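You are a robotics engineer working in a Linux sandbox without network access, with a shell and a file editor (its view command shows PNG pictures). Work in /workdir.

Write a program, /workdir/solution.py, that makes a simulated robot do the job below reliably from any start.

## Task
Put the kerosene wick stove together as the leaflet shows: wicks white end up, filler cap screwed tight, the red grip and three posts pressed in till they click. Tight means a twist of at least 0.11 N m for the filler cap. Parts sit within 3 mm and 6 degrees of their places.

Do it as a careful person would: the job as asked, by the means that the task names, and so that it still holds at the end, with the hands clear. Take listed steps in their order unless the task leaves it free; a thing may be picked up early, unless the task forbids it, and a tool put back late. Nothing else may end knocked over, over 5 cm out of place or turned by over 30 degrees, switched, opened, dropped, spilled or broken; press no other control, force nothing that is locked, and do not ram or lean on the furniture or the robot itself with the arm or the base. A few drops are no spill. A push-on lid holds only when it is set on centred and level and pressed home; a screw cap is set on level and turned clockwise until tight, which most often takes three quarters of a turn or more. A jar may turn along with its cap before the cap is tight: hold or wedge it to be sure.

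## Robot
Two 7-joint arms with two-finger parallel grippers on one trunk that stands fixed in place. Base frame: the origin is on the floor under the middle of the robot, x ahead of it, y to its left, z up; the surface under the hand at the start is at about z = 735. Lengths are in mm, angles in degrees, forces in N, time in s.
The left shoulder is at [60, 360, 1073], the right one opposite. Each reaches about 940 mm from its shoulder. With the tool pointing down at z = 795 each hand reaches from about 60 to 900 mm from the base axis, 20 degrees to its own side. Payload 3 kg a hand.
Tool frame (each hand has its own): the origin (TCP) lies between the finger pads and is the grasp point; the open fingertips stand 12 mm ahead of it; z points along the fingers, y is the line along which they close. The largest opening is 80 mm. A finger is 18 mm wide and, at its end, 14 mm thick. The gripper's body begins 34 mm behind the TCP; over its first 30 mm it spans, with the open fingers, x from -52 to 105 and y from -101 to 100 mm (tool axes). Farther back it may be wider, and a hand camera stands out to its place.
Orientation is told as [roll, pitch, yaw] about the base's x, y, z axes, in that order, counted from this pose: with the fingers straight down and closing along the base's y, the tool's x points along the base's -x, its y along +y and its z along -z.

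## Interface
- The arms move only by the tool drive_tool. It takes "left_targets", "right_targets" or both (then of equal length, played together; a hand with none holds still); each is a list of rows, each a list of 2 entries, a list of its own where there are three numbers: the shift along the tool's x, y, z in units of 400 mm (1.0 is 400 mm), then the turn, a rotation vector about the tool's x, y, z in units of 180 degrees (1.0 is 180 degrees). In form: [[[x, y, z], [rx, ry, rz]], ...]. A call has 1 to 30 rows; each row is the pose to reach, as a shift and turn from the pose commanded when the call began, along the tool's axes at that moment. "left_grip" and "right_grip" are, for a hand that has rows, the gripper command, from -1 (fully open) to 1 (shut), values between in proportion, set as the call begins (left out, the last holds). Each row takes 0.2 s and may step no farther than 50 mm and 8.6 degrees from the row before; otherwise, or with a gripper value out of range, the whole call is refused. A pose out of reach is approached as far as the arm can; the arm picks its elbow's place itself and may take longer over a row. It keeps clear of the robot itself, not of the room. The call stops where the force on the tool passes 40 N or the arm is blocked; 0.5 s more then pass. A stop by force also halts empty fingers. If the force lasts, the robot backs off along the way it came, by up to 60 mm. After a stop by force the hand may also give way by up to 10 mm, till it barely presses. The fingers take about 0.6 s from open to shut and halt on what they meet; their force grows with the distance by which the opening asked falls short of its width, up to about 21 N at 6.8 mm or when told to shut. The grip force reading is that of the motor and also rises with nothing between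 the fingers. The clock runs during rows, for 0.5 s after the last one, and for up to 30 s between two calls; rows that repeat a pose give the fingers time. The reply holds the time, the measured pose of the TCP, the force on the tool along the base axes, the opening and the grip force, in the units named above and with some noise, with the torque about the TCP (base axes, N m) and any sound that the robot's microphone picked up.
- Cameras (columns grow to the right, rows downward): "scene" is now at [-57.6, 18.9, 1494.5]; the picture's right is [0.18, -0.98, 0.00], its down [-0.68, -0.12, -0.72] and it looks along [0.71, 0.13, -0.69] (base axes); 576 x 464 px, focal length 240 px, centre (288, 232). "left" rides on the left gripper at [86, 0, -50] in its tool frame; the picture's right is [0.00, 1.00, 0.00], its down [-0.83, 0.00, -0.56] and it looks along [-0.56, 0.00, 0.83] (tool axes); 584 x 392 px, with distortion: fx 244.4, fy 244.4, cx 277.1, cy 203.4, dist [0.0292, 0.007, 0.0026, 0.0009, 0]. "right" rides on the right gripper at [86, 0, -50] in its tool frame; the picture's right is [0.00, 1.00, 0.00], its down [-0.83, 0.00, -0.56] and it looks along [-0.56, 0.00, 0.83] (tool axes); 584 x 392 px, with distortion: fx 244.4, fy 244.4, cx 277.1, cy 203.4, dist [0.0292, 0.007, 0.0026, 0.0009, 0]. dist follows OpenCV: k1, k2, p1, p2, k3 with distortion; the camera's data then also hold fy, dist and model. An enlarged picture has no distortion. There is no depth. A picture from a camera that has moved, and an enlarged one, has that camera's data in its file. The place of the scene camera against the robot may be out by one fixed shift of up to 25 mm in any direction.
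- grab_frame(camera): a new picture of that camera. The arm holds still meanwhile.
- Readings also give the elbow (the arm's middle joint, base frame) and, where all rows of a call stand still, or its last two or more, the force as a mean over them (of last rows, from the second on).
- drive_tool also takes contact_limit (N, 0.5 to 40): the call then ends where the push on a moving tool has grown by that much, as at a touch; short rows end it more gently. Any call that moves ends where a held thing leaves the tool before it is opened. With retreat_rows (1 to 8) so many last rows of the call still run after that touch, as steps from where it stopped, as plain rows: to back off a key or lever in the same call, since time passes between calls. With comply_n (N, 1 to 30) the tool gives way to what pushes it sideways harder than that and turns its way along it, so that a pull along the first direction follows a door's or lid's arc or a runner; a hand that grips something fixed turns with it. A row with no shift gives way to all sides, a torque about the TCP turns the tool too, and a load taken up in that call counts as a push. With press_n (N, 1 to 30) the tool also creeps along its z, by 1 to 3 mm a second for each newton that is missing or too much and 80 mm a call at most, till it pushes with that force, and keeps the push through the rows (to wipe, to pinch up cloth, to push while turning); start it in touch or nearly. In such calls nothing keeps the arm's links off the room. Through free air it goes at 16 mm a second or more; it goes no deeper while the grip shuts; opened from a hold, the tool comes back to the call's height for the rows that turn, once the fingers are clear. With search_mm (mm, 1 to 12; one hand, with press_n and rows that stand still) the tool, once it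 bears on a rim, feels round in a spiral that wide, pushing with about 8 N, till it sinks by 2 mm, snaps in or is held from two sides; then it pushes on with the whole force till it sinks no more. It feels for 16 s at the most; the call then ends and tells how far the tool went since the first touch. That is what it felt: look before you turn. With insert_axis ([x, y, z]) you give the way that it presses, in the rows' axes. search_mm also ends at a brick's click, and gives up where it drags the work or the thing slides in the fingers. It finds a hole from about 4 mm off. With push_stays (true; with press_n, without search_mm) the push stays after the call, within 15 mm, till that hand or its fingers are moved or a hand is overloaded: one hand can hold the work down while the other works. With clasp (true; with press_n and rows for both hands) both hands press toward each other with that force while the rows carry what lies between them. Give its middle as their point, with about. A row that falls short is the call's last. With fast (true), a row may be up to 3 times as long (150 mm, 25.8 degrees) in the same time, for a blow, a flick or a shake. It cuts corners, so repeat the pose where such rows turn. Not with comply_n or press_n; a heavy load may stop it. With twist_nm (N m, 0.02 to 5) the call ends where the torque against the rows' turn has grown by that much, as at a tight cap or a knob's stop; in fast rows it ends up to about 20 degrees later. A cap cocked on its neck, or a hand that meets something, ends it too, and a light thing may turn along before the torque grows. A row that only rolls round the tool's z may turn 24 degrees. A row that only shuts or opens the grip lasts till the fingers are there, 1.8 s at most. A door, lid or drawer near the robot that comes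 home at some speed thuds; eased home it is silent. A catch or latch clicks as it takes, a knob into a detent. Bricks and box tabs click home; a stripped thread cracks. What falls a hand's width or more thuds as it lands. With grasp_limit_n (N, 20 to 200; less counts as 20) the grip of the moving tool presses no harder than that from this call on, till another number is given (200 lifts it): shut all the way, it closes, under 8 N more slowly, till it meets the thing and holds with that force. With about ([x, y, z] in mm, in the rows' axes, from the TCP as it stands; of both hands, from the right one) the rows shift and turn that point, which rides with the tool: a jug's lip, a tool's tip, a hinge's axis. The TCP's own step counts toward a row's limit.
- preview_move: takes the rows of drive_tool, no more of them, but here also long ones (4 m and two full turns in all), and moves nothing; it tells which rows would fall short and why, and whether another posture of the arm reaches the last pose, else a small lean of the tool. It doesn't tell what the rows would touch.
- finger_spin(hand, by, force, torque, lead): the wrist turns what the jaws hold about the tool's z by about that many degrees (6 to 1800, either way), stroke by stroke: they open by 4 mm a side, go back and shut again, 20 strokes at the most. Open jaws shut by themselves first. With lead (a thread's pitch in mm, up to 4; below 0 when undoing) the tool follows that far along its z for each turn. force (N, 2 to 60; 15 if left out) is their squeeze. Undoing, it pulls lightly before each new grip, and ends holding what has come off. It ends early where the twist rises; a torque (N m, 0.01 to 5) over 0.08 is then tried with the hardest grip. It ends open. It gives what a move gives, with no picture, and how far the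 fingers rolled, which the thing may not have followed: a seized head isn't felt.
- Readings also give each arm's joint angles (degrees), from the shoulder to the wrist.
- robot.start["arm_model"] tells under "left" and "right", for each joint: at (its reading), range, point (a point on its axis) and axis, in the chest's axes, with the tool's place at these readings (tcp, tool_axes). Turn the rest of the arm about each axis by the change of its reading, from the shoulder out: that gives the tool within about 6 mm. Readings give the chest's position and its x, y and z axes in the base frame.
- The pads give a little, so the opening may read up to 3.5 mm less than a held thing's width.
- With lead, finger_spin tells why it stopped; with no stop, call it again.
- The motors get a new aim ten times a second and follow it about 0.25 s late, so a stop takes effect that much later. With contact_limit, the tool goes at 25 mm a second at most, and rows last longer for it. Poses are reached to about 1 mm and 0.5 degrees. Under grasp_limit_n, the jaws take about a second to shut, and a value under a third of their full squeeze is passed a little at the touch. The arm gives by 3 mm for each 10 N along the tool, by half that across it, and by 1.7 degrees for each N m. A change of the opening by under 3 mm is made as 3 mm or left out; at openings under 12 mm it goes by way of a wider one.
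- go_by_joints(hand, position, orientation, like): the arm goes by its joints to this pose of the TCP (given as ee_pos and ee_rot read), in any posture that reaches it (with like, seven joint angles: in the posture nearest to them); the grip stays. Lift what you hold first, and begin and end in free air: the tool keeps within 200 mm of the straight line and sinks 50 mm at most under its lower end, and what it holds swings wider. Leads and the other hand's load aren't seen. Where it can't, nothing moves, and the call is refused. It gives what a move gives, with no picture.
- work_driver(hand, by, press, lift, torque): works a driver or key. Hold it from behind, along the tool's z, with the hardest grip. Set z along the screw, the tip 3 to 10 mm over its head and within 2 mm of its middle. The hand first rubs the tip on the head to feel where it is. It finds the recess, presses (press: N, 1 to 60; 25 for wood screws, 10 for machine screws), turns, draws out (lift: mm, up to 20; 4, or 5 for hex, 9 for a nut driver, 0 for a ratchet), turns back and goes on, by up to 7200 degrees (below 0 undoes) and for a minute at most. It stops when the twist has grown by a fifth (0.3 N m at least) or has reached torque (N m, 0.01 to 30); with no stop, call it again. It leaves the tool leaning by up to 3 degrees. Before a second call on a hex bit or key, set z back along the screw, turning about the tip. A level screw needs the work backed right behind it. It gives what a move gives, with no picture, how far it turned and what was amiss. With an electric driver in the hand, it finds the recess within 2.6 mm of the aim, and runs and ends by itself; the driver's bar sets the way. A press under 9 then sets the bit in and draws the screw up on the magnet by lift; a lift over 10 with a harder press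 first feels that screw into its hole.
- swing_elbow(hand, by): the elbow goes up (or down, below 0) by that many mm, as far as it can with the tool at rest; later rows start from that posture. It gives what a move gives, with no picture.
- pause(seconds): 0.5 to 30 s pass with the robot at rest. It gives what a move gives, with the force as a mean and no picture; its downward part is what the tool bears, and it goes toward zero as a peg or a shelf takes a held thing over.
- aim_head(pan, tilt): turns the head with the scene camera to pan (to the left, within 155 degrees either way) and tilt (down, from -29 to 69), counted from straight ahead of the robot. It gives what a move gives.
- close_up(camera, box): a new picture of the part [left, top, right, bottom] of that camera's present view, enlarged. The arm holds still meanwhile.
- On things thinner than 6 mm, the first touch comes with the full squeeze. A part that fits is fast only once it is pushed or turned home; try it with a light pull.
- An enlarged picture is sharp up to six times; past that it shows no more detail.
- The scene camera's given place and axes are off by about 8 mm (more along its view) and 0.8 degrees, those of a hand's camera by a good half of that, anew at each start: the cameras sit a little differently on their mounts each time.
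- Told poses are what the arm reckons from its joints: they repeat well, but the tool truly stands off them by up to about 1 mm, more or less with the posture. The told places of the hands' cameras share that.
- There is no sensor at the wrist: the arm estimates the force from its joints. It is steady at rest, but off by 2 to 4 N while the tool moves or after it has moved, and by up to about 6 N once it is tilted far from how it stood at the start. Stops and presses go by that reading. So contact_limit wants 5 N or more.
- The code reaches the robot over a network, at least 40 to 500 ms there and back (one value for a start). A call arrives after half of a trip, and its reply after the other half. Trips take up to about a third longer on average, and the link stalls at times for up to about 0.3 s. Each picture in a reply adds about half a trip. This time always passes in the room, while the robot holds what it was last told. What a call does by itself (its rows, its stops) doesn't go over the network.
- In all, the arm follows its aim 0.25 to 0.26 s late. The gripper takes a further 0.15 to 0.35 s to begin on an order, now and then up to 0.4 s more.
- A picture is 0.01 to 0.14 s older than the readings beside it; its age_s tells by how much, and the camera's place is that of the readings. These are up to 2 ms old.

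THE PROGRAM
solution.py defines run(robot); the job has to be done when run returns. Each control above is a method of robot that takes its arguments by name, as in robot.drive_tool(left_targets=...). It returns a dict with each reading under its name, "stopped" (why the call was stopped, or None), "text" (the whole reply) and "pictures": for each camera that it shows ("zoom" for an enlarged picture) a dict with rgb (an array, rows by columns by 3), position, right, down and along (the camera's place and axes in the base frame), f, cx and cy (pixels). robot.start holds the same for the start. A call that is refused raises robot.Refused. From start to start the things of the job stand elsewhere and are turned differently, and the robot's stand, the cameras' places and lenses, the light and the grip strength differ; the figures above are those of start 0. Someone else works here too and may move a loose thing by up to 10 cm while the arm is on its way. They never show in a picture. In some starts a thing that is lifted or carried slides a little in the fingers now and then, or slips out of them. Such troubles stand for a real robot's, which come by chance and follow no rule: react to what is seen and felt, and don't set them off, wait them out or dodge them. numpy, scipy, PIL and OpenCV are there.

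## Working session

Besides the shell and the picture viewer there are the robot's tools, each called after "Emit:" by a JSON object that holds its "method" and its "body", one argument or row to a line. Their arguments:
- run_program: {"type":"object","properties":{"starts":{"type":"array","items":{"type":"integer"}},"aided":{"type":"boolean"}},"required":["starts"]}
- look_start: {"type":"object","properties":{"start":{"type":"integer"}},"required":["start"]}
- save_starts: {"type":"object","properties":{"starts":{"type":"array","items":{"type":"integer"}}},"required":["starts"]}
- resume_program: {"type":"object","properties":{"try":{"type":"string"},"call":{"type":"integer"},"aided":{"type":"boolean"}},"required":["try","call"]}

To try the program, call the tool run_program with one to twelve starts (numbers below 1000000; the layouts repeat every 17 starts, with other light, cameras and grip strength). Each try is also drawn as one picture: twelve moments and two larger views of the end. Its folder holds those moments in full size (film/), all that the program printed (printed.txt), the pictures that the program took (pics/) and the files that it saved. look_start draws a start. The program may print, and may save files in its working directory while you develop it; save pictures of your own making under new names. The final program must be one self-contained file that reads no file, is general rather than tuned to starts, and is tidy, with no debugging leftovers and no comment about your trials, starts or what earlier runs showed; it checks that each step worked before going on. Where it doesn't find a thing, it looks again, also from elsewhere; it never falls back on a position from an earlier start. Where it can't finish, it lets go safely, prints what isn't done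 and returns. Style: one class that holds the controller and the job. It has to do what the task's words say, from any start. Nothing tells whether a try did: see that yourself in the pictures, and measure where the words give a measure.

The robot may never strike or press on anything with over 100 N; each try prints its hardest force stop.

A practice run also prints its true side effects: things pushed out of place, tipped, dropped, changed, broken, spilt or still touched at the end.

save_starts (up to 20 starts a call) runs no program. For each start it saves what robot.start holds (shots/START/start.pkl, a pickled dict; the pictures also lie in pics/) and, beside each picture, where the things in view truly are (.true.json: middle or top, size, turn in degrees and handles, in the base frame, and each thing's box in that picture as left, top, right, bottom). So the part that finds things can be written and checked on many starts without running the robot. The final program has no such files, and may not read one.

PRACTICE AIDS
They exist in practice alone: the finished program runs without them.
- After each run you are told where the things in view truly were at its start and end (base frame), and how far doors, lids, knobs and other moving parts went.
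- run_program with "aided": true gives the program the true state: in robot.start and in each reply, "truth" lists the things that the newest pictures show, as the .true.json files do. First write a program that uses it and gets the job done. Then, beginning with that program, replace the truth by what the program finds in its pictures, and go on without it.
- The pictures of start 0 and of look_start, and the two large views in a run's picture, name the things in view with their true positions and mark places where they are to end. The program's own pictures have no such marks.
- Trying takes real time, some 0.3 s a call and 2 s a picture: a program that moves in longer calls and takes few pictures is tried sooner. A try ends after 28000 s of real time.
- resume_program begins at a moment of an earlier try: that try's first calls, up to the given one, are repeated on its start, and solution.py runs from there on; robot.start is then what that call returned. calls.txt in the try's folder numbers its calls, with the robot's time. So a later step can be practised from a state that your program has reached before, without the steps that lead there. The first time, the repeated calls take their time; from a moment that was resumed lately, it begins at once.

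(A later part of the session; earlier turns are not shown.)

```bash
cd /workdir && cat src/a_geo.py src/b_shapes.py
```

```text
"""Puts the kerosene wick stove together with two arms and their hand cameras.

The cameras are calibrated on the tank and the racks, and the parts are found by matching their
edges in many pictures. Grasps and paths are checked against a height map of all that was found.

Lengths are in mm and angles in degrees. A pose is a 4 x 4 matrix, or a stack of them. A part's
own frame lies in the middle of its underside, with z pointing up when the part is in its place.
"""
from contextlib import suppress
from functools import cache, partial
from types import SimpleNamespace

import cv2
import numpy as np
from scipy.linalg import block_diag
from scipy.spatial.distance import cdist
from scipy.spatial.transform import Rotation

X, Y, Z = np.eye(3)


# ---------------------------------------------------------------------------------- poses

def motion(offset=(0, 0, 0), rotation=(0, 0, 0)):
    """The poses with these offsets and rotation vectors."""
    offset, rotation = np.asarray(offset, float), np.asarray(rotation, float)
    matrices = Rotation.from_rotvec(np.radians(rotation).reshape(-1, 3)).as_matrix()
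    pose = np.tile(np.eye(4), np.broadcast_shapes(offset.shape, rotation.shape)[:-1] + (1, 1))
    pose[..., :3, :3] = matrices.reshape(rotation.shape + (3,))
    pose[..., :3, 3] = offset
    return pose


def turn(axis, angles):
    return motion(rotation=np.multiply.outer(angles, axis))


def rise(heights):
    return motion(np.multiply.outer(heights, Z))


def inverse(pose):
    return np.linalg.inv(pose)


def spot(pose):
    return pose[..., :3, 3]


def axis_of(pose):
    return pose[..., :3, 2]


def rotation_of(pose):
    return np.degrees(Rotation.from_matrix(pose[..., :3, :3]).as_rotvec())


def carry(pose, points):
    """Points given in the frame of a pose, told in the frame that the pose is given in."""
    return points @ np.swapaxes(pose[..., :3, :3], -1, -2) + pose[..., None, :3, 3]


def length(vectors):
    return np.linalg.norm(vectors, axis=-1)


def unit(vectors):
    return vectors / np.maximum(length(vectors), 1e-9)[..., None]


def angle(a, b):
    return np.degrees(np.arccos(np.clip(np.sum(unit(a) * unit(b), -1), -1, 1)))


def swing(a, b):
    """The shortest rotation vector that turns the direction a into b."""
    return unit(np.cross(a, b)) * angle(a, b)[..., None]


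def bearing(vectors):
    return np.degrees(np.arctan2(vectors[..., 1], vectors[..., 0]))


def polar(radius, angles, z=0.0):
    a = np.radians(angles)
    return np.stack(np.broadcast_arrays(radius * np.cos(a), radius * np.sin(a), z), -1)


def wrap(angles):
    return (angles + 180) % 360 - 180


def ramp(values, zero, one):
    return np.clip((values - zero) / (one - zero), 0, 1)


def grid(*ranges):
    return np.stack(np.meshgrid(*ranges, indexing="ij"), -1).reshape(-1, len(ranges))


def spread(low, high, step):
    return np.linspace(low, high, int(np.ceil((high - low) / step)) + 1)


def box(low, high, step=2.0):
    """Points on the faces of a box."""
    points = grid(*(spread(a, b, step) for a, b in zip(low, high)))
    return points[(np.isclose(points, low) | np.isclose(points, high)).any(1)]


def apart(points, distance, count):
    """Indices of the first so many points that keep a distance from each other."""
    left, chosen = np.arange(len(points)), []
    while len(left) and len(chosen) < count:
        chosen.append(left[0])
        left = left[length(points[left] - points[left[0]]) > distance]
    return np.array(chosen, int)


# --------------------------------------------------------------------------------- shapes

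def piece(edges, skin, tubes=()):
    """Points on the edges that show, points on the surface, and the tubes that hide things.

    An edge point is a row of: its centre, its radius, the way out from the centre (zero on a
    tube's side, where that depends on the eye) and its face (1 up, -1 down, 2 a hole, 0 a side,
    3 a side that mirrors the ground and so only shows from abreast).
    A tube is a row of: the middle of its underside, its height, its radius and that of its bore.
    """
    return SimpleNamespace(edges=np.reshape(edges, (-1, 7)).astype(np.float32), skin=skin,
                           tubes=np.reshape(tubes, (-1, 6)))


def tube(radius, low, high, edges="", bore=0.0, at=0 * Z):
    """An upright cylinder. Edges that show: t(op), b(ottom), h(ole), s(ides), m(irroring sides)."""
    rows = []
    for mark, r, z, face in (("t", radius, high, 1), ("b", radius, low, -1), ("h", bore, high, 2)):
        if mark in edges:
            ways = polar(1, np.linspace(0, 360, int(min(10 + r, 56)), endpoint=False))
            rows += [[*(at + z * Z), r, *way[:2], face] for way in ways]
    heights = np.linspace(low, high, int(np.clip((high - low) / 4, 2, min(radius, 14))) + 2)[1:-1]
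    for face in (face for mark, face in (("s", 0), ("m", 3)) if mark in edges):
        rows += [[*(at + z * Z), r, 0, 0, face] for r in (radius, -radius) for z in heights]
    rings = [(radius, z) for z in spread(low, high, 2)]
    rings += [(r, z) for r in spread(bore, radius, 1.5) for z in (low, high)]
    skin = np.vstack([at + polar(r, spread(0, 360, 100 / max(r, 1)), z) for r, z in rings])
    return piece(rows, skin, [*(at + low * Z), high - low, radius, bore])


def slab(low, high, top, step=None, yaw=0):
    """A flat top between two corners. With a step, its edges show."""
    pose, rows = turn(Z, yaw), []
    for x, y, _ in box((*low, 0), (*high, 0), step) if step else ():
        way = np.isclose((x, y), high) * 1.0 - np.isclose((x, y), low)
        if np.isclose(length(way), 1):
            rows.append([*pose[:3, :3] @ (x, y, top), 0, *pose[:2, :2] @ way, 1])
    return piece(rows, carry(pose, box((*low, top), (*high, top))))


def shifted(whole, offset):
    return piece(whole.edges + np.r_[offset, 0, 0, 0, 0], whole.skin + offset,
                 whole.tubes + np.r_[offset, 0, 0, 0])


def shape(pieces, period=None, paint=(), marks=()):
    """What a thing looks like and the room that it takes.

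    It looks the same again after a turn by the period, or after any turn if there is none. Its
    paint gives the colours that show at some points, or heights along its axis. Its marks are
    faint edges that tell its ends apart.
    """
    form = SimpleNamespace(**{key: np.vstack([getattr(p, key) for p in pieces])
                              for key in ("edges", "skin", "tubes")})
    form.period = period
    form.paint = {colour: places if np.ndim(places) > 1 else np.outer(places, Z)
                  for colour, places in dict(paint).items()}
    form.marks = marks and shape(marks)
    form.height, form.radius = form.skin[:, 2].max(), length(form.skin[:, :2]).max()
    cells = np.round(form.skin / np.clip(form.radius / 4, 3, 8))
    form.hull = form.skin[np.unique(cells, axis=0, return_index=True)[1]]
    return form


def joined(whole, part, seat):
    """The shape of a whole with a part on it. Deep in the part's bore it is too dark for edges."""
    radii = length(whole.edges[:, :2]) + np.abs(whole.edges[:, 3])
    heights = whole.edges[:, 2] - seat[2]
    dark = (radii < part.tubes[0, 5]) & (heights > -5) & (heights < part.height - 30)
    rest = piece(whole.edges[~dark], whole.skin, whole.tubes)
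    return shape([rest, shifted(part, seat)], period=360)


def make(kind, pose, form=None):
    return SimpleNamespace(kind=kind, form=form or SHAPES[kind], pose=pose, searches=0, fast=False)


def middle(thing):
    return spot(thing.pose @ rise(thing.form.height / 2))


def skin_of(things):
    return np.vstack([np.zeros((0, 3))] + [carry(thing.pose, thing.form.skin) for thing in things])


def among(thing, things):
    return any(thing is other for other in things)


def is_upright(thing):
    return angle(axis_of(thing.pose), Z) < 5


def on_stove(pose):
    return spot(pose)[2] > BOARD + 40


def gap_between(a, b):
    return cdist(carry(a.pose, a.form.hull), carry(b.pose, b.form.hull)).min()


def overlap(a, b):
    """Whether much of one thing would lie inside the other."""
    x, y, z = carry(inverse(b.pose) @ a.pose, a.form.hull).T
    tubes = b.form.tubes.T[..., None]
    radii = np.hypot(x - tubes[0], y - tubes[1])
    inside = (radii < tubes[4]) & (radii >= tubes[5]) & (z > tubes[2]) & (z < tubes[2] + tubes[3])
    return inside.any(0).mean() > 0.08


TABLE, BOARD = 735.0, 747.0
THIRDS, SIXTHS = np.arange(0, 360, 120), np.arange(0, 360, 60)
NECK, SPINDLE = polar(87, 180), polar(87, -60)
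SHAPES = {
    "tank": shape(
        [tube(106, 0, 42), tube(98, 42, 49), tube(20.4, 49, 64, "t"),
         tube(46.7, 49, 58.8, "h", 45.3), tube(59.8, 49, 60, "sth", 57.8),
         tube(9.4, 49, 62.2, "th", 7.8, NECK), tube(6.7, 49, 53.8, "t", at=SPINDLE),
         tube(2.5, 53, 66, at=SPINDLE)]
        + [tube(9, 49, 70, "sth", 7.5, at) for at in polar(36, SIXTHS)]
        + [tube(10.8, 49, 68, "sth", 9, at) for at in polar(84, THIRDS)], period=360),
    "neck": shape([tube(9.4, 0, 13.2)]),
    "racks": shape(
        [slab((-35, -125), (-5, 125), 15, 8), slab((33, -125), (67, 5), 24, 8)]
        + [tube(6.8, 14, 15, "t", at=at) for at in grid([-20], range(-105, 106, 42), [0])]
        + [tube(15, 0, 14.5, at=at) for at in grid([-20], range(-105, 106, 21), [0])]
        + [tube(17, 0, 23.5, at=at) for at in grid([50], range(-105, 0, 45), [0])],
        period=360),
    "wick": shape([tube(5.8, 0, 36, "bst"), tube(5.4, 36, 44, "s"), tube(4.6, 44, 45.6, "t")],
                  paint={"brass": (6, 14, 22), "white": (42, 45)}),
    "filler cap": shape([tube(14.5, 0, 16.8, "bst")], paint={"brass": (3, 9, 15)}),
    "red grip": shape([tube(11.9, 0, 18.8, "bst")], marks=[tube(12, 13.3, 18.8, "b")],
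                      paint={"red": polar(10.7, range(0, 360, 15), (1.2, 17.6) * 12)}),
    "narrow sleeve": shape([tube(25.8, 0, 84, "bsth", 22.8)]),
    "wide sleeve": shape([tube(51.5, 0, 90, "bsth", 49.1)]),
    "drum": shape([tube(65.5, 0, 108, "bsth", 62)]),
    "spreader": shape([tube(21, 0, 6), tube(28.8, 6, 9.5, "t"), tube(7.6, 9.5, 27, "st")],
                      paint={"grey": (2, 9, 20)}),
    "post": shape([tube(7, 0, 12, "bs"), tube(7, 12, 70, "m"), tube(7, 70, 120.8, "st"),
                   tube(4, 120.8, 130, "s"), tube(2, 130, 134)], paint={"grey": (95, 110, 125)}),
    "pan support": shape(
        [tube(85.6, 0.5, 3.5, "th", 79.4)]
        + [tube(11.5, 0, 8, "th", 4.7, at) for at in polar(84, THIRDS)]
        + [slab((35, -3), (94, 3), 22.5, 6, yaw) for yaw in THIRDS + 60],
        period=120, paint={"grey": polar(82.5, range(15, 360, 30), 3)}),
    # The board, with the leaflet behind it and the tub beside it.
    "bench": shape([slab((-170, -440), (170, 440), 0), slab((180, -190), (300, 260), 320),
                    slab((-110, 470), (300, 750), 160)]),
}
RACKS = np.array([-120.0, -250, 0])  # in the board's frame

# Where the parts belong in the tank's frame, in the order of the leaflet's steps.
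SEATS = {
    "red grip": [SPINDLE + 54 * Z], "filler cap": [NECK + 56 * Z], "wick": polar(36, SIXTHS, 50),
    "narrow sleeve": [50 * Z], "wide sleeve": [50 * Z], "drum": [50 * Z], "spreader": [126 * Z],
    "post": polar(84, THIRDS, 50), "pan support": [171 * Z],
}
```

```bash
cd /workdir && cat src/d_plan.py
```

```text
# ------------------------------------------------------------------------------- planning

SHOULDERS = {"left": np.array([60.0, 360, 1073]), "right": np.array([60.0, -360, 1073])}
MID_ROLL = {"left": -45, "right": 45}
UPPER_ARM, FOREARM, REACH = 327, 393, 702  # the reach counts from the shoulder to the wrist
DOWN = turn(Y, 180)
MAP_CORNER, MAP_SIZE = np.array([380, -800]), (820, 1700)
BODY = np.vstack([
    box((-21, -101, -42), (21, 101, -34), 8), box((-25, -102, -107), (25, 102, -44), 11),
    box((-33, -33, -107), (33, 33, -85), 11), box((-53, -17, -82), (-28, 17, -40), 9),
    box((74, -15, -77), (106, 15, -42), 9), box((25, -7, -94), (80, 7, -64), 11),
    *(polar(49, spread(0, 360, 15), z) for z in spread(-200, -107, 16))])

# Width between the pads, place of the grip seen from above, and the heights that the pads may take.
HOLDS = {
    "red grip": (24, 0 * X, 0, 18.6), "filler cap": (29, 0 * X, 0, 16.8),
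    "wick": (11.6, 0 * X, 14.5, 36), "narrow sleeve": (51.6, 0 * X, 0, 84),
    "wide sleeve": (3, 50.3 * Y, 0, 90), "drum": (3.5, 63.7 * Y, 0, 108),
    "spreader": (15.5, 0 * X, 9.5, 27), "post": (14, 0 * X, 0, 120.8),
    "pan support": (6, -46 * X, 3, 22.5), "neck": (18.8, 0 * X, 0, 13.2),
}


def finger(opening, side):
    """Points on the tip and on the root of a finger, in the tool's frame."""
    tip, root = box((-9, 0, -5.3), (9, 14, 12.3), 3.6), box((-11, 0, -34), (11, 14, -5.3), 5)
    root[:, 1] += 6 + 6 * ramp(root[:, 2], -5.3, -22) - 6 * ramp(root[:, 2], -12, -5.3)
    return [(points + opening / 2 * Y) * (1, side, 1) for points in (tip, root)]


@cache
def fingers(opening):
    return np.vstack(finger(opening, 1) + finger(opening, -1))


def cells(points):
    found = np.clip(points[..., :2] - MAP_CORNER + 0.5, 0, np.subtract(MAP_SIZE, 1)).astype(int)
    return found[..., 0], found[..., 1]


def room_of(things):
    """Height maps of the things, a cell to a millimetre, by the margin that they keep."""
    heights, points = np.full(MAP_SIZE, TABLE, np.float32), skin_of(things).astype(np.float32)
    np.maximum.at(heights, cells(points), points[:, 2])
    shapes = {1: cv2.MORPH_RECT, 4: cv2.MORPH_ELLIPSE, 9: cv2.MORPH_ELLIPSE, 50: cv2.MORPH_RECT}
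    room = {margin: cv2.dilate(heights, cv2.getStructuringElement(kind, (2 * margin + 1,) * 2))
            for margin, kind in shapes.items()}
    return {0: cv2.erode(room[1], None), **room}


def ground_of(things, centre, halves, step):
    """What a part may rest on: height maps, and points at each such height round a centre."""
    places = centre[:2] + grid(*(spread(-half, half, step) for half in halves))
    tops, near = room_of(things)[1], np.ones((21, 21))
    bench = np.minimum(tops, BOARD)
    levels = np.stack([cv2.erode(bench, near), cv2.dilate(bench, near), tops])[:, *cells(places)]
    keep = np.r_[[levels[0] > 0], np.diff(levels, axis=0) > 5] & (levels < 900)
    points = np.vstack([np.c_[places, level][mask] for level, mask in zip(levels, keep)])
    return SimpleNamespace(points=points, tops=tops, bench=cv2.erode(bench, near[:7, :7]))


def headroom(heights, poses, points):
    """For each pose, how far its points stay above a height map."""
    points = carry(poses.astype(np.float32), points.astype(np.float32))
    return (points[..., 2] - heights[cells(points)]).min(-1)


def flange(hand, poses):
    """From the shoulder to where the tool's axis meets the wrist."""
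    return spot(poses) - 207 * axis_of(poses) - SHOULDERS[hand]


def wrist(hand, poses):
    end, axis = flange(hand, poses), axis_of(poses)
    return end - 88 * unit(end - axis * np.sum(end * axis, -1, keepdims=True))


def roll(hand, poses):
    """How far the wrist's last joint stands from the middle of its range, roughly."""
    level = motion(rotation=swing(axis_of(poses), -Z)) @ poses
    return wrap(bearing(-level[..., :3, 0]) - bearing(flange(hand, poses)) - MID_ROLL[hand])


def bend(hand, poses):
    """How far the wrist is bent down from straight, with the elbow up."""
    joint, axis = wrist(hand, poses), axis_of(poses)
    cosine = (length(joint) ** 2 + FOREARM ** 2 - UPPER_ARM ** 2) / (2 * FOREARM * length(joint))
    lean = np.arctan2(np.sum(axis * unit(joint * (1, 1, 0)), -1), -axis[..., 2])
    return 168 - angle(joint, Z) - np.degrees(np.arccos(np.minimum(cosine, 1)) + lean)


def arm_headroom(room, hand, poses):
    joint = wrist(hand, poses)
    points = SHOULDERS[hand] + np.stack([flange(hand, poses), joint, 0.85 * joint, 0.7 * joint])
    return (points[..., 2] - room[50][cells(points)]).min(0) - 65


def safe_height(room, hand, poses, opening, load):
    """The heights at which the arm, the tool and a load that may slide clear everything well."""
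    gaps = [headroom(room[9], poses, np.vstack([fingers(opening), BODY])),
            headroom(room[9], poses, load) - 10, arm_headroom(room, hand, poses)]
    return spot(poses)[..., 2] + 12 - np.min(gaps, 0)


def sweep(hand, start, goal, shares, floor=0):
    """Poses on the way between two others: not below the floor, and within the wrist's range.

    A wrist that is nearly straight could flip over on the way, so the tool then travels upright.
    """
    ends = np.array([start, goal])
    yaws = roll(hand, ends) + bearing(flange(hand, ends)) + MID_ROLL[hand]
    mix = tilting = np.c_[1 - shares, shares]
    far = length(spot(goal) - spot(start)) > 100 or angle(*axis_of(ends)) > 12
    if far and bend(hand, ends).min() < 15:
        mix, tilting = ramp(mix, 0.25, 0.75), ramp(mix, 0.75, 1)
    leans = tilting @ swing(-Z, axis_of(ends))
    poses = motion(mix @ spot(ends), leans) @ turn(Z, mix @ yaws) @ DOWN
    poses[:, 2, 3] = np.maximum(poses[:, 2, 3], floor)
    joint = wrist(hand, poses)
    beyond = np.maximum(length(joint) - max(REACH, length(wrist(hand, ends)).max()) - 3, 0)
    return motion(-beyond[:, None] * unit(joint * (1, 1, 0))) @ poses


def paced(way, step=42):
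    """Rows along a way (a function from shares to poses) that start and end gently."""
    for count in range(2, 200):
        poses = way((1 - np.cos(np.linspace(0, np.pi, count))) / 2)
        moves = inverse(poses[:-1]) @ poses[1:]
        if length(spot(moves)).max() <= step and length(rotation_of(moves)).max() <= 8:
            break
    return poses[1:]


def line(start, goal, shares):
    shift, turning = spot(goal) - spot(start), rotation_of(inverse(start) @ goal)
    return motion(np.outer(shares, shift)) @ start @ motion(rotation=np.outer(shares, turning))


def tool_costs(room, hand, poses, opening, budget=np.inf, slack=False):
    """How awkward each pose of the tool is; infinite if it is out of reach or touches something."""
    stretch, rolled, bent = length(wrist(hand, poses)), np.abs(roll(hand, poses)), bend(hand, poses)
    costs = ((angle(axis_of(poses), -Z) / 22) ** 2 + 6 * ramp(stretch, 640, REACH) ** 2
             + 3 * ramp(rolled, 90, 150) ** 2 + 6 * ramp(bent, 10, -25) ** 2)
    costs[(stretch > REACH + 5 * slack) | (rolled > 150 + 8 * slack) | (bent < -25 - 5 * slack)
          | (arm_headroom(room, hand, poses) < -5 * slack)] = np.inf
    for margin, points, least, weight in (
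            (1 - slack, fingers(opening), 1 - slack, np.inf), (4 - 3 * slack, BODY, 2, np.inf),
            (4, fingers(opening), 3, 3), (9, BODY, 8, 3)):
        left = np.flatnonzero(costs < budget)
        lack = ramp(headroom(room[margin], poses[left], points), least, least - 3)
        costs[left[lack > 0]] += weight * lack[lack > 0]
    return costs


def grasp_at(pose, width, cost=0.0, tilt=0.0):
    """A pose of the tool in a part's frame. Any move with it costs at least its least."""
    return SimpleNamespace(pose=pose, width=width, opening=width + 12, cost=cost,
                           least=cost + (tilt / 22) ** 2)


@cache
def grasps_for(kind):
    """Poses of the tool in a part's frame that give a good hold, the best first."""
    width, place, low, high = HOLDS[kind]
    tilt, depth, aside, flip = grid(np.arange(-70, 71, 5.0), (-5, -2, 1, 4, 8, 12, 17),
                                    (0, 5, 8, 10.5), (0, 180) if place.any() else (0,)).T
    offsets = np.c_[aside * np.sign(tilt), 0 * tilt, high - depth]
    poses = motion(place) @ turn(Z, flip) @ motion(offsets, np.outer(tilt, Y)) @ DOWN
    x, _, z = carry(inverse(poses), place + np.outer(np.arange(low, high, 0.5), Z)).T
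    contact = 0.5 * np.sum((np.abs(x) < 8.5) & (np.abs(z - 3.5) < 8.8), 0)
    costs = 6 * ramp(contact, 15, 5) ** 2 + aside / 4 + (17 - depth) / 20
    part = make(kind, motion((750, 0, 900)))
    room = room_of([part])
    good = ((contact >= 6) & ((aside == 0) | (np.abs(tilt) >= 25) & ~place.any())
            & (carry(poses, fingers(width))[..., 2].min(1) > low)
            & (headroom(room[1], part.pose @ poses, fingers(width + 12)) > 1)
            & (headroom(room[4], part.pose @ poses, BODY) > 3))
    return sorted((grasp_at(poses[k], width, costs[k], tilt[k]) for k in np.flatnonzero(good)),
                  key=lambda grasp: grasp.least)


@cache
def crosswise_grasps(kind):
    """Ways to lift a fallen part by its middle: across its girth, or by its two ends."""
    form, grasps = SHAPES[kind], []
    side = rise(form.height / 2) @ turn(Y, 90)
    offsets = (0, -0.05, 0.05, -0.2, 0.2, -0.4, 0.4)
    for yaw, tilt, off in grid(range(0, 360, 90), range(-60, 61, 15), offsets):
        width, span = np.roll([2 * form.radius, form.height], int(yaw) // 90)
        place = (off * span, 0, max(15.5 - form.radius, 0))
        if width < 66:
            grasps.append(grasp_at(side @ turn(Z, yaw) @ motion(place, tilt * Y) @ DOWN, width,
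                                   5 * abs(off) + yaw % 180 / 45))
    return sorted(grasps, key=lambda grasp: grasp.least)


def fastening_grasps(kind):
    """Ways to hold the cap for screwing, to hold a post for pressing, or to push on the grip."""
    if kind == "post":
        return [grasp for grasp in grasps_for(kind) if angle(axis_of(grasp.pose), -Z) < 21]
    above, tilts = (9.7, [0]) if kind == "filler cap" else (23, [0, 5, -5, 10, -10, 15, -15])
    return [grasp_at(rise(above) @ turn(Y, tilt) @ DOWN @ rise(-12.3), HOLDS[kind][0], 0, tilt)
            for tilt in tilts]


def spun(form, pose):
    """The poses of a part that look the same, as far as their y axis is about level."""
    if form.period:
        return pose @ turn(Z, np.arange(0, 360, form.period))
    poses = pose @ turn(Z, bearing(pose[2, :2]) + np.arange(0, 360, 10))
    return poses[np.abs(poses[:, 2, 1]) < 0.26]


def cheapest(room, hands, grasps, sources, targets, shunned, extra=0.0, budget=60.0):
    """The best way to take a part from one of the source poses to one of the target poses.

    Without sources, the part is in the hand already. Poses of the tool near shunned ones cost more.
    """
    def costs_of(hand, poses, opening, limit):
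        costs = tool_costs(room, hand, poses, opening, limit)
        for other_hand, pose, penalty in shunned:
            near = length((spot(poses) - spot(pose))[:, :2]) < 15
            alike = ramp(np.einsum("nij,ij->n", poses[:, :3, :3], pose[:3, :3]), 2.4, 2.98)
            costs += penalty * near * alike * (hand == other_hand)
        return costs

    best = None
    for grasp, hand in ((grasp, hand) for grasp in grasps for hand in hands):
        if grasp.least >= budget:
            break
        puts, picks = targets @ grasp.pose, None if sources is None else sources @ grasp.pose
        costs = np.zeros((1, 1)) + grasp.cost
        if picks is not None:
            costs = costs + costs_of(hand, picks, grasp.opening, budget - grasp.least)[:, None]
            if costs.min() >= budget:
                continue
            costs = costs + np.abs(roll(hand, picks)[:, None] - roll(hand, puts)) / 200
        costs = costs + extra + costs_of(hand, puts, grasp.opening, budget - costs.min())
        source, target = np.unravel_index(np.argmin(costs), costs.shape)
        if costs[source, target] < budget:
            budget = costs[source, target]
            best = SimpleNamespace(
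                hand=hand, grasp=grasp, cost=budget, source=source, target=targets[target],
                pick=None if picks is None else picks[source], put=puts[target])
    return best


def free_spots(room, radius, height, origin):
    """Places on the board with room for a part, the most open and the handiest first."""
    space = cv2.distanceTransform(np.uint8(np.abs(room[1] - BOARD) < 0.5), cv2.DIST_L2, 5)
    space = np.minimum(space - 0.7 * radius, cv2.distanceTransform(
        np.uint8(room[1] < BOARD + 0.5), cv2.DIST_L2, 5) - radius)[::5, ::5]
    places = np.argwhere(space > 10) * 5 + MAP_CORNER
    far = [np.maximum(length(places - shoulder[:2]) - 750, 0) for shoulder in SHOULDERS.values()]
    costs = (0.4 * np.minimum(*far) + 0.1 * np.maximum(*far) + 0.02 * length(places - origin[:2])
             - np.minimum(space[space > 10], 25 + height / 3))
    places = places[np.argsort(costs)]
    places = places[apart(places, 45, 10)]
    return motion(np.c_[places, np.full(len(places), BOARD)])


def standing_poses(room, part):
    return free_spots(room, part.form.radius, part.form.height, middle(part))


def lying_poses(room, part):
    form = part.form
    ways = turn(Z, range(0, 360, 60)) @ rise(form.radius) @ turn(Y, 90) @ rise(-form.height / 2)
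    poses = (free_spots(room, form.radius + 25, 0, middle(part))[:, None] @ ways).reshape(-1, 4, 4)
    return poses[headroom(room[9], poses, form.hull) > -1]
```

```bash
cd /workdir && ls runs | tail -12; grep -n "finger_spin" runs/029_start7/log.txt | cut -c1-600; echo; sed -n '/#13[0-9] /,/#15[0-9] /p' runs/029_start7/log.txt | cut -c1-330 | head -40; cat solution.py | head -40; ls runs/030*; cat runs/030*/printed.txt | cut -c1-600 | head -30
```

```text
028_start108
028_start109
028_start110
028_start113
028_start114
029_start12
029_start2
029_start5
029_start7
029_start8
029_start9
030_start7
67:  308  101    call #138 finger_spin {'by': 720} [651.7 150.9 821.6] F[ 2.6 -1.7  0.1] op44.0 fingers rolled: 720.0 | strokes: 6
68:  352  101    call #140 finger_spin {'by': 360} [652.2 149.9 820.7] F[ 2.4 -0.1  0.1] op0.0 fingers rolled: 318.0 | strokes: 4 | stopped: the grip shut on nothing
69:  355  101    call #142 finger_spin {'by': 360} [652.3 150.1 821.4] F[ 2.2 -0.1  0.1] op0.0 fingers rolled: 0.0 | strokes: 0 | stopped: the jaws are shut, and hold nothing
70:  358  101    call #144 finger_spin {'by': 360} [652.3 150.1 821.4] F[ 2.2 -0.1  0.3] op0.0 fingers rolled: 0.0 | strokes: 0 | stopped: the jaws are shut, and hold nothing
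71:  361  101    call #146 finger_spin {'by': 360} [652.2 150.1 822.5] F[ 2.3 -0.5  0.4] op0.0 fingers rolled: 0.0 | strokes: 0 | stopped: the jaws are shut, and hold nothing

  246  100    refit #133 tank [739.6 151.6 747.0|t0@-73] d[-0.1 -0.2  0. ] a0.1 ev0.61/0.56
  246  100    refit #133 filler cap [652.4 151.2 803.0|t1@-173] d[-0.3  0.  -0. ] a0.8 ev0.57/0.77
  246  100    checked #134 left  cost0.0 grasp[-0.  0. 22.] t0 pick- put[653 151 825|t0@107 r-88 s542] 
  252  100     refit #136 tank [740.0 151.8 747.0|t0@-71] d[ 0.4  0.2 -0. ] a0.2 ev0.67/0.55
  256  101     lower gap 0.4 err[-0.3  0.3] F[ 1.7 -1.1  1. ]
  308  101    call #138 finger_spin {'by': 720} [651.7 150.9 821.6] F[ 2.6 -1.7  0.1] op44.0 fingers rolled: 720.0 | strokes: 6
  352  101    call #140 finger_spin {'by': 360} [652.2 149.9 820.7] F[ 2.4 -0.1  0.1] op0.0 fingers rolled: 318.0 | strokes: 4 | stopped: the grip shut on nothing
  355  101    call #142 finger_spin {'by': 360} [652.3 150.1 821.4] F[ 2.2 -0.1  0.1] op0.0 fingers rolled: 0.0 | strokes: 0 | stopped: the jaws are shut, and hold nothing
  358  101    call #144 finger_spin {'by': 360} [652.3 150.1 821.4] F[ 2.2 -0.1  0.3] op0.0 fingers rolled: 0.0 | strokes: 0 | stopped: the jaws are shut, and hold nothing
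  361  101    call #146 finger_spin {'by': 360} [652.2 150.1 822.5] F[ 2.3 -0.5  0.4] op0.0 fingers rolled: 0.0 | strokes: 0 | stopped: the jaws are shut, and hold nothing
  365  101    !! fasten RuntimeError("the filler cap isn't fast")
  365  101    checked #151 left  cost0.0 grasp[-0.  0. 22.] t0 pick- put[653 151 825|t0@109 r-87 s542] 
import numpy as np
def run(robot):
    def show(tag):
        r=robot.grab_frame(camera="scene"); T=r.get('truth',[]); T=T.get('things',[]) if isinstance(T,dict) else T
        r2=robot.grab_frame(camera="left"); T2=r2.get('truth',[]); T2=T2.get('things',[]) if isinstance(T2,dict) else T2
        print(tag,[(x['name'][:6],x['centre'],x['yaw']) for x in T2 if 'cap' in x['name'] or 'grip' in x['name']])
    print(robot.start['left_ee_pos'],robot.start['left_ee_rot'],robot.start['left_joint angles'])
    r=robot.finger_spin(hand='left',by=360,force=20,torque=0.18,lead=1.5)
    print({k:v for k,v in r.items() if k not in('pictures','text','truth') and not k.startswith('right')})
    show('after')
calls.txt
film
film.png
pics
printed.txt
solution.py
[651.8, 151.0, 821.5] [-0.8, -0.5, -152.9] [-8.6, 39.1, 29.6, 107.5, -28.3, 41.8, -115.6]
{'stopped': 'the grip shut on nothing', 'time_s': 352.4, 'left_ee_pos': [652.0, 150.0, 820.5], 'left_ee_rot': [-1.1, 0.6, -92.4], 'left_ft_force': [2.4, -0.1, 0.1], 'left_mean force': [2.46, -0.22, 0.0], 'left_wrist_torque': [0.14, 0.18, 0.04], 'left_opening': 0.0, 'left_finger_force': 23.6, 'left_joint angles': [1.7, 36.5, 18.7, 107.8, -17.7, 39.8, -61.5], 'left_elbow': [310.0, 325.9, 1281.0], 'chest position': [0.0, -0.0, 1073.2], 'chest axes': [[1.0, 0.0, 0.0], [0.0, 1.0, 0.0], [0.0, 0.0, 1.0]], 'head pan, tilt': [4.8, 42.6], 'fingers rolled': 318.0, 'strokes': 4}
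after [('filler', [652.0, 173.0, 807.0], -126.0), ('wick r', [774.0, 84.0, 811.0], -100.0)]
```

```bash
cd /workdir && for f in runs/02[4-9]*/log.txt; do echo "$f $(grep finger_spin $f | sed -e 's/.*by.: \([0-9]*\)}/by\1/' -e 's/fingers rolled/FR/' | awk '{printf "%s ", substr($0,1,150)} {print ""}' | tr '\n' ';' | cut -c1-520)"; done | head -24
```

```text
runs/024_start28/log.txt by720 [613.3 108.3 822.9] F[-1.1 -2.  -0.5] op42.1 FR: 720.0 | strokes: 6 ;by360 [613.2 107.7 821.5] F[-0.4 -0.3  0.1] op42.1 FR: 318.0 | strokes: 5 | stopped: the twist at the wrist rose to the torque asked for ;
runs/024_start37/log.txt by720 [633.2 141.6 823.2] F[-0.3 -2.5  0.7] op43.3 FR: 720.0 | strokes: 5 ;by360 [632.9 142.1 822.3] F[ 0.2 -1.6  0.4] op42.2 FR: 311.0 | strokes: 4 | stopped: the twist at the wrist rose to the torque asked for ;
runs/024_start39/log.txt by720 [626.1 145.6 822.6] F[-1.8 -0.8  0.6] op43.8 FR: 720.0 | strokes: 6 ;by360 [626.4 145.7 821.5] F[-0.4 -1.5  0. ] op43.4 FR: 360.0 | strokes: 4 ;by360 [626.6 145.7 821.5] F[-2.4 -1.4  1.3] op42.0 FR: 2.0 | strokes: 2 | stopped: the twist at the wrist rose to the torque asked for ;
runs/024_start41/log.txt by720 [652.  151.1 821.6] F[ 1.1  1.4 -0.9] op43.9 FR: 720.0 | strokes: 6 ;by360 [651.7 150.8 819.9] F[ 0.6  0.1 -0.6] op43.7 FR: 318.0 | strokes: 5 | stopped: the twist at the wrist rose to the torque asked for ;
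runs/024_start63/log.txt by720 [620.7 143.2 821.5] F[-0.1 -1.5  1.3] op44.0 FR: 720.0 | strokes: 5 ;by360 [621.2 143.2 819.5] F[0.  0.4 0.5] op43.2 FR: 360.0 | strokes: 3 ;by360 [621.4 143.1 822.4] F[ 1.4 -0.3  0.2] op42.2 FR: 1.0 | strokes: 2 | stopped: the twist at the wrist rose to the torque asked for ;
runs/024_start77/log.txt by720 [601.   74.4 823.5] F[-2.1 -1.6 -0.8] op43.2 FR: 720.0 | strokes: 6 ;by360 [600.6  74.7 822.3] F[-1.1 -0.6 -1.1] op42.2 FR: 360.0 | strokes: 4 ;by360 [600.7  74.7 822.1] F[-2.  -0.6 -2.7] op42.2 FR: 2.0 | strokes: 2 | stopped: the twist at the wrist rose to the torque asked for ;
runs/025_start21/log.txt by720 [652.2 137.8 822.9] F[ 0.5  0.6 -0.1] op43.9 FR: 720.0 | strokes: 6 ;by360 [652.1 138.  821.9] F[ 0.1  0.1 -0.9] op43.2 FR: 333.0 | strokes: 5 | stopped: the twist at the wrist rose to the torque asked for ;
runs/025_start27/log.txt by720 [652.7  84.7 821.7] F[-0.8  0.4 -0.8] op42.3 FR: 720.0 | strokes: 6 ;by360 [652.5  85.  820.2] F[-0.3 -0.5 -0.6] op42.7 FR: 349.0 | strokes: 5 | stopped: the twist at the wrist rose to the torque asked for ;
runs/025_start30/log.txt by720 [600.5 100.9 823.5] F[-0.2  0.  -0.8] op43.5 FR: 720.0 | strokes: 5 ;by360 [600.7 101.  823.6] F[-1.   0.9  0.6] op43.0 FR: 327.0 | strokes: 4 | stopped: the twist at the wrist rose to the torque asked for ;
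runs/025_start31/log.txt by720 [652.3 148.  822.3] F[0.9 0.8 0.2] op43.9 FR: 720.0 | strokes: 6 ;by360 [652.6 148.5 821.9] F[ 1.   1.8 -0.8] op43.9 FR: 360.0 | strokes: 4 ;by360 [652.6 148.6 822.1] F[ 0.9 -0.1  0.5] op43.2 FR: 2.0 | strokes: 2 | stopped: the twist at the wrist rose to the torque asked for ;
runs/025_start33/log.txt by720 [653.6  82.2 822.5] F[ 1.6 -0.5  0. ] op43.7 FR: 720.0 | strokes: 6 ;by360 [652.5  82.  821.7] F[ 1.7 -1.3  1.5] op43.6 FR: 360.0 | strokes: 4 ;by360 [652.4  82.2 821.7] F[ 1.3 -1.7 -0.2] op43.1 FR: 2.0 | strokes: 2 | stopped: the twist at the wrist rose to the torque asked for ;
runs/025_start83/log.txt by720 [620.7 150.9 823.1] F[ 1.4  1.3 -2.3] op43.9 FR: 720.0 | strokes: 6 ;by360 [620.5 150.3 822.2] F[ 0.9  0.1 -1. ] op43.9 FR: 323.0 | strokes: 5 | stopped: the twist at the wrist rose to the torque asked for ;
runs/026_start0/log.txt by720 [652.7  57.7 823.5] F[-0.2  0.1 -0.3] op42.1 FR: 720.0 | strokes: 6 ;by360 [652.1  57.4 823.1] F[0.5 1.1 1.2] op42.1 FR: 314.0 | strokes: 5 | stopped: the twist at the wrist rose to the torque asked for ;
runs/026_start1/log.txt by720 [654.8 125.8 821.3] F[ 0.2 -1.5 -0.3] op43.7 FR: 720.0 | strokes: 6 ;by360 [655.  125.9 819.3] F[-0.4 -1.3 -0.3] op42.5 FR: 360.0 | strokes: 4 ;by360 [654.9 126.  821.7] F[ 1.  -0.7  0.5] op42.2 FR: 2.0 | strokes: 2 | stopped: the twist at the wrist rose to the torque asked for ;
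runs/026_start13/log.txt by720 [601.6 101.  824.1] F[-0.9 -0.1 -2.7] op43.7 FR: 720.0 | strokes: 6 ;by360 [599.9 101.5 823.7] F[-1.1 -0.3 -1. ] op42.6 FR: 360.0 | strokes: 4 ;by360 [600.  101.6 823.5] F[-1.1  0.3 -1.1] op43.0 FR: 11.0 | strokes: 2 | stopped: the twist at the wrist rose to the torque asked for ;
runs/026_start15/log.txt by720 [622.6 149.6 821.9] F[0.9 1.3 0.1] op43.5 FR: 720.0 | strokes: 5 ;by360 [621.8 150.2 820.7] F[-1.9 -0.1  0. ] op43.5 FR: 360.0 | strokes: 3 ;by360 [621.9 149.5 822.1] F[ 0.4 -0.4 -1.5] op42.2 FR: 2.0 | strokes: 2 | stopped: the twist at the wrist rose to the torque asked for ;
runs/026_start4/log.txt by720 [651.6 140.6 822.8] F[-1.   0.2 -1.1] op43.5 FR: 720.0 | strokes: 6 ;by360 [651.5 140.7 822.1] F[-0.8  1.4 -0.3] op42.5 FR: 318.0 | strokes: 5 | stopped: the twist at the wrist rose to the torque asked for ;
runs/026_start8/log.txt by720 [702.1 117.3 820.4] F[-1.6 -1.3  1. ] op42.8 FR: 720.0 | strokes: 6 ;by360 [700.7 116.6 820.6] F[0.7 0.  1.1] op42.1 FR: 318.0 | strokes: 5 | stopped: the twist at the wrist rose to the torque asked for ;
runs/027_start0/log.txt by720 [652.   59.  823.1] F[ 0.6  0.4 -0.5] op43.5 FR: 720.0 | strokes: 6 ;by360 [652.3  59.8 823.2] F[ 0.2 -1.4  0.2] op43.0 FR: 360.0 | strokes: 4 ;by360 [652.4  59.8 823.1] F[-0.4  0.3 -1. ] op41.9 FR: 2.0 | strokes: 2 | stopped: the twist at the wrist rose to the torque asked for ;
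runs/027_start10/log.txt 
runs/027_start12/log.txt by720 [621.2 141.5 822.6] F[ 0.7 -1.   0.5] op43.3 FR: 720.0 | strokes: 5 ;by360 [621.  140.9 821.2] F[ 1.2 -1.6 -1.2] op42.2 FR: 360.0 | strokes: 3 ;by360 [620.9 141.  822.3] F[ 2.  -0.3 -0.6] op42.0 FR: 2.0 | strokes: 2 | stopped: the twist at the wrist rose to the torque asked for ;
runs/027_start15/log.txt by720 [619.9 149.6 824.3] F[-0.5 -0.1 -0.5] op43.2 FR: 720.0 | strokes: 6 ;by360 [620.3 149.8 823.6] F[ 0.5  0.6 -0.3] op42.2 FR: 317.0 | strokes: 5 | stopped: the twist at the wrist rose to the torque asked for ;
runs/027_start3/log.txt by720 [632.3 145.  823.3] F[ 0.9 -0.8 -1.2] op43.2 FR: 720.0 | strokes: 6 ;by360 [632.4 146.2 821.8] F[ 0.8 -0.4 -1.3] op42.3 FR: 318.0 | strokes: 5 | stopped: the twist at the wrist rose to the torque asked for ;
runs/027_start6/log.txt by720 [602.7 100.8 822.1] F[-0.8 -0.4  0.6] op43.5 FR: 720.0 | strokes: 6 ;by360 [602.6 100.4 821.1] F[-1.3  0.7 -0.3] op43.2 FR: 323.0 | strokes: 5 | stopped: the twist at the wrist rose to the torque asked for ;
```

```bash
cd /workdir && for f in runs/02[3-9]*/log.txt; do echo "$(basename $(dirname $f)) $(grep -A3 'rose to the torque' $f | grep -m1 'refit' | sed 's/.*| *t0@[-0-9]*\]//' | cut -c1-60) $(grep -m1 'rose to the torque' $f | grep -o 'rolled.*strokes: [0-9]*')"; done | column -c 200
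```

```text
bash: column: command not found
```

```bash
cd /workdir && cat > dev/replay_cap.py <<'EOF'
import numpy as np
def run(robot):
    def show(tag):
        r2=robot.grab_frame(camera="left"); T2=r2.get('truth',[]); T2=T2.get('things',[]) if isinstance(T2,dict) else T2
        print(tag,[(x['name'][:6],x['centre'],x['yaw']) for x in T2 if 'cap' in x['name'] or 'grip' in x['name'] or 'body' in x['name']])
    def rep(r): print({k:r.get(k) for k in ('stopped','time_s','left_ee_pos','left_ee_rot','left_wrist_torque','left_opening','fingers rolled','strokes')})
    show('before')
    r=robot.finger_spin(hand='left',by=360,force=FORCE,torque=0.18,lead=1.5); rep(r)
    show('after')
    if not r['stopped']:
        r=robot.finger_spin(hand='left',by=360,force=FORCE,torque=0.18,lead=1.5); rep(r)
        show('after')
EOF
(cat dev/replay_cap.py; echo FORCE=8) > solution.py
```

```text
(no output)
```

Emit:
{"method": "resume_program", "body": {
  "try": "029_start7",
  "call": 139,
  "aided": true
}}

```text
start 7: the program ran to its end; ended at 344 s after 3 calls; force stops 0; side effects: none; picture: runs/031_start7/film.png
truly, at the start (base frame, mm): wick tube middle [599.0, 27.0, 741.0], turned -95.0 degrees; wick tube middle [739.0, -33.0, 770.0], turned 98.0 degrees; wick tube middle [744.0, 0.0, 770.0], turned -116.0 degrees; wick tube middle [599.0, -89.0, 741.0], turned 91.0 degrees; wick tube middle [712.0, -198.0, 770.0], turned 81.0 degrees; wick tube middle [618.0, -213.0, 758.0], turned -58.0 degrees; narrow pierced sleeve middle [807.0, 380.0, 789.0], turned -90.0 degrees; wide pierced sleeve middle [839.0, -219.0, 792.0], turned 117.0 degrees; burner drum middle [842.0, -25.0, 801.0], turned -90.0 degrees; flame spreader middle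 [701.0, 396.0, 760.0], turned 67.0 degrees; pan support middle [784.0, 556.0, 757.0], turned -99.0 degrees; filler cap middle [664.0, 218.0, 756.0], turned -134.0 degrees; wick raiser grip middle [657.0, 272.0, 757.0], turned -99.0 degrees; stove post middle [727.0, -75.0, 814.0], turned -90.0 degrees; stove post middle [727.0, -120.0, 814.0], turned -90.0 degrees; stove post middle [727.0, -165.0, 814.0], turned -90.0 degrees
truly, at the end (base frame, mm): wick tube middle [599.0, 27.0, 741.0], turned -95.0 degrees; wick tube middle [739.0, -33.0, 770.0], turned 98.0 degrees; wick tube middle [744.0, 0.0, 770.0], turned -116.0 degrees; wick tube middle [599.0, -89.0, 741.0], turned 91.0 degrees; wick tube middle [712.0, -198.0, 770.0], turned 81.0 degrees; wick tube middle [618.0, -213.0, 758.0], turned -58.0 degrees; narrow pierced sleeve middle [807.0, 380.0, 789.0], turned -90.0 degrees; wide pierced sleeve middle [839.0, -219.0, 792.0], turned 117.0 degrees; burner drum middle [842.0, -25.0, 801.0], turned -90.0 degrees; flame spreader middle [701.0, 396.0, 760.0], turned 67.0 degrees; pan support middle [784.0, 556.0, 757.0], turned -99.0 degrees; filler cap middle [646.0, 173.0, 807.0], turned -78.0 degrees; wick raiser grip middle [768.0, 85.0, 811.0], turned -99.0 degrees; stove post middle [727.0, -75.0, 814.0], turned -90.0 degrees; stove post middle [727.0, -120.0, 814.0], turned -90.0 degrees; stove post middle [727.0, -165.0, 814.0], turned -90.0 degrees
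before [('filler', [651.0, 151.0, 808.0], -126.0), ('wick r', [782.0, 76.0, 811.0], -93.0)]
{'stopped': 'the grip shut on nothing', 'time_s': 343.3, 'left_ee_pos': [653.4, 150.9, 820.4], 'left_ee_rot': [-0.6, 0.3, -63.1], 'left_wrist_torque': [0.14, 0.15, 0.08], 'left_opening': 0.0, 'fingers rolled': 270.0, 'strokes': 3}
after [('filler', [646.0, 173.0, 807.0], -78.0), ('wick r', [768.0, 85.0, 811.0], -99.0)]
```

```bash
cd /workdir && cat > solution.py <<'EOF'
import numpy as np
def run(robot):
    def show(tag):
        r2=robot.grab_frame(camera="left"); T2=r2.get('truth',[]); T2=T2.get('things',[]) if isinstance(T2,dict) else T2
        print(tag,[(x['name'][:6],x['centre'],x['yaw']) for x in T2 if 'cap' in x['name'] or 'grip' in x['name'] or 'body' in x['name']])
    def rep(r): print([r.get(k) for k in ('stopped','time_s','left_ee_pos','left_ee_rot','left_opening','fingers rolled','strokes')])
    show('before')
    for k in range(9):
        r=robot.finger_spin(hand='left',by=50,force=20,torque=0.18,lead=1.5); rep(r)
        show('after')
        if r['stopped']: break
EOF
```

```text
(no output)
```

Emit:
{"method": "resume_program", "body": {
  "try": "029_start7",
  "call": 139,
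  "aided": true
}}

```text
start 7: the program ran to its end; ended at 415 s after 17 calls; force stops 0; side effects: none; picture: runs/032_start7/film.png
truly, at the start (base frame, mm): wick tube middle [599.0, 27.0, 741.0], turned -95.0 degrees; wick tube middle [739.0, -33.0, 770.0], turned 98.0 degrees; wick tube middle [744.0, 0.0, 770.0], turned -116.0 degrees; wick tube middle [599.0, -89.0, 741.0], turned 91.0 degrees; wick tube middle [712.0, -198.0, 770.0], turned 81.0 degrees; wick tube middle [618.0, -213.0, 758.0], turned -58.0 degrees; narrow pierced sleeve middle [807.0, 380.0, 789.0], turned -90.0 degrees; wide pierced sleeve middle [839.0, -219.0, 792.0], turned 117.0 degrees; burner drum middle [842.0, -25.0, 801.0], turned -90.0 degrees; flame spreader middle [701.0, 396.0, 760.0], turned 67.0 degrees; pan support middle [784.0, 556.0, 757.0], turned -99.0 degrees; filler cap middle [664.0, 218.0, 756.0], turned -134.0 degrees; wick raiser grip middle [657.0, 272.0, 757.0], turned -99.0 degrees; stove post middle [727.0, -75.0, 814.0], turned -90.0 degrees; stove post middle [727.0, -120.0, 814.0], turned -90.0 degrees; stove post middle [727.0, -165.0, 814.0], turned -90.0 degrees
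truly, at the end (base frame, mm): wick tube middle [599.0, 27.0, 741.0], turned -95.0 degrees; wick tube middle [739.0, -33.0, 770.0], turned 98.0 degrees; wick tube middle [744.0, 0.0, 770.0], turned -116.0 degrees; wick tube middle [599.0, -89.0, 741.0], turned 91.0 degrees; wick tube middle [712.0, -198.0, 770.0], turned 81.0 degrees; wick tube middle [618.0, -213.0, 758.0], turned -58.0 degrees; narrow pierced sleeve middle [807.0, 380.0, 789.0], turned -90.0 degrees; wide pierced sleeve middle [839.0, -219.0, 792.0], turned 117.0 degrees; burner drum middle [842.0, -25.0, 801.0], turned -90.0 degrees; flame spreader middle [701.0, 396.0, 760.0], turned 67.0 degrees; pan support middle [784.0, 556.0, 757.0], turned -99.0 degrees; filler cap middle [651.0, 151.0, 807.0], turned -121.0 degrees; wick raiser grip middle [782.0, 76.0, 811.0], turned -93.0 degrees; stove post middle [727.0, -75.0, 814.0], turned -90.0 degrees; stove post middle [727.0, -120.0, 814.0], turned -90.0 degrees; stove post middle [727.0, -165.0, 814.0], turned -90.0 degrees
before [('filler', [651.0, 151.0, 808.0], -126.0), ('wick r', [782.0, 76.0, 811.0], -93.0)]
[None, 315.9, [651.8, 151.5, 821.2], [-0.1, -1.0, 157.0], 44.0, 50.0, 1]
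after [('filler', [651.0, 151.0, 808.0], -176.0), ('wick r', [782.0, 76.0, 811.0], -93.0)]
[None, 330.6, [652.0, 151.3, 821.0], [-0.2, -0.7, 168.0], 44.0, 50.0, 2]
after [('filler', [651.0, 151.0, 808.0], 134.0), ('wick r', [782.0, 76.0, 811.0], -93.0)]
[None, 337.9, [652.2, 151.5, 820.7], [0.1, -0.6, 118.2], 44.0, 50.0, 1]
after [('filler', [651.0, 151.0, 808.0], 85.0), ('wick r', [782.0, 76.0, 811.0], -93.0)]
[None, 352.0, [652.0, 151.9, 820.6], [-0.2, -0.5, 129.1], 43.2, 50.0, 1]
after [('filler', [651.0, 151.0, 808.0], 34.0), ('wick r', [782.0, 76.0, 811.0], -93.0)]
[None, 365.9, [652.5, 151.8, 820.7], [-0.4, -0.4, 134.3], 44.0, 50.0, 1]
after [('filler', [651.0, 151.0, 807.0], -16.0), ('wick r', [782.0, 76.0, 811.0], -93.0)]
[None, 379.7, [652.2, 151.9, 820.6], [-0.6, -0.5, 139.1], 44.0, 50.0, 1]
after [('filler', [651.0, 151.0, 807.0], -66.0), ('wick r', [782.0, 76.0, 811.0], -93.0)]
[None, 393.3, [652.0, 152.0, 820.8], [-0.7, -0.3, 134.3], 43.6, 50.0, 1]
after [('filler', [651.0, 151.0, 807.0], -116.0), ('wick r', [782.0, 76.0, 811.0], -93.0)]
['the twist at the wrist rose to the torque asked for', 414.5, [651.8, 152.0, 821.5], [-0.8, 0.1, 166.3], 43.2, 27.0, 2]
after [('filler', [651.0, 151.0, 807.0], -121.0), ('wick r', [782.0, 76.0, 811.0], -93.0)]
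```

```bash
cd /workdir && for f in runs/02[3-9]*/log.txt; do echo "$(basename $(dirname $f)) $(grep -A3 'rose to the torque' $f | grep -m1 'refit' | sed 's/.*t0@[-0-9]*\]//' | cut -c1-30) $(grep -m1 'rose to the torque' $f | grep -o 'rolled.*strokes: [0-9]*' | tr -d 'a-z:|')"; done | paste - -
```

```text
023_start25  	024_start28  d[-1.2 -0.5  0. ] a0.1 ev0.70  318.0   5
024_start37  d[-0.4  0.7  0. ] a0.1 ev0.70  311.0   4	024_start39  d[-0.5 -0.9  0. ] a0.2 ev0.68  2.0   2
024_start41  d[-1.3 -0.3 -0. ] a0.2 ev0.71  318.0   5	024_start63  d[-0.6 -0.  -0. ] a0.0 ev0.67  1.0   2
024_start77  d[-1.4  0.2  0. ] a0.4 ev0.61  2.0   2	025_start21  d[-1.3 -0.1  0. ] a0.2 ev0.64  333.0   5
025_start27  d[-0.3  0.4 -0. ] a0.2 ev0.65  349.0   5	025_start30  d[-0.9  0.5  0. ] a0.0 ev0.64  327.0   4
025_start31  d[-0.5 -0.7  0. ] a0.1 ev0.61  2.0   2	025_start33  d[-0.4  0.7  0. ] a0.0 ev0.62  2.0   2
025_start83  d[-0.9  0.  -0. ] a0.1 ev0.64  323.0   5	026_start0  d[-1.2 -0.6  0. ] a0.1 ev0.64  314.0   5
026_start1  d[ 0.2  0.4 -0. ] a0.0 ev0.65  2.0   2	026_start13  d[-1.5  1.   0. ] a0.4 ev0.63  11.0   2
026_start15  d[-1.   0.9  0. ] a0.1 ev0.61  2.0   2	026_start4  d[-0.9  0.5 -0. ] a0.0 ev0.64  318.0   5
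026_start8  d[-2.1 -0.5  0. ] a0.1 ev0.62  318.0   5	027_start0  d[-1.   0.6  0. ] a0.4 ev0.64  2.0   2
027_start10  	027_start12  d[-1.   0.2  0. ] a0.1 ev0.63  2.0   2
027_start15  d[-1.2  0.4 -0. ] a0.0 ev0.64  317.0   5	027_start3  d[-0.9  0.8 -0. ] a0.0 ev0.65  318.0   5
027_start6  d[-0.5  0.3 -0. ] a0.1 ev0.65  323.0   5	028_start104  d[-0.9  0.8 -0. ] a0.5 ev0.61  313.0   4
028_start108  d[-1.5  0.1  0. ] a0.3 ev0.64  314.0   5	028_start109  d[-0.5 -0.2 -0. ] a0.2 ev0.63  12.0   2
028_start110  d[-0.1 -0.5  0. ] a0.4 ev0.67  322.0   5	028_start113  d[-0.9  0.7  0. ] a0.2 ev0.63  12.0   2
028_start114  d[-1.1 -0.6  0. ] a0.0 ev0.62  318.0   4	029_start12  d[-0.5 -0.2  0. ] a0.1 ev0.64  341.0   5
029_start2  d[-0.7  0.6  0. ] a0.1 ev0.66  311.0   4	029_start5  d[-0.2 -0.2  0. ] a0.2 ev0.63  330.0   5
029_start7  	029_start8  d[-2.3  0.2  0. ] a0.1 ev0.63  318.0   5
029_start9  d[-0.4 -0.1  0. ] a0.1 ev0.64  2.0   2	
```

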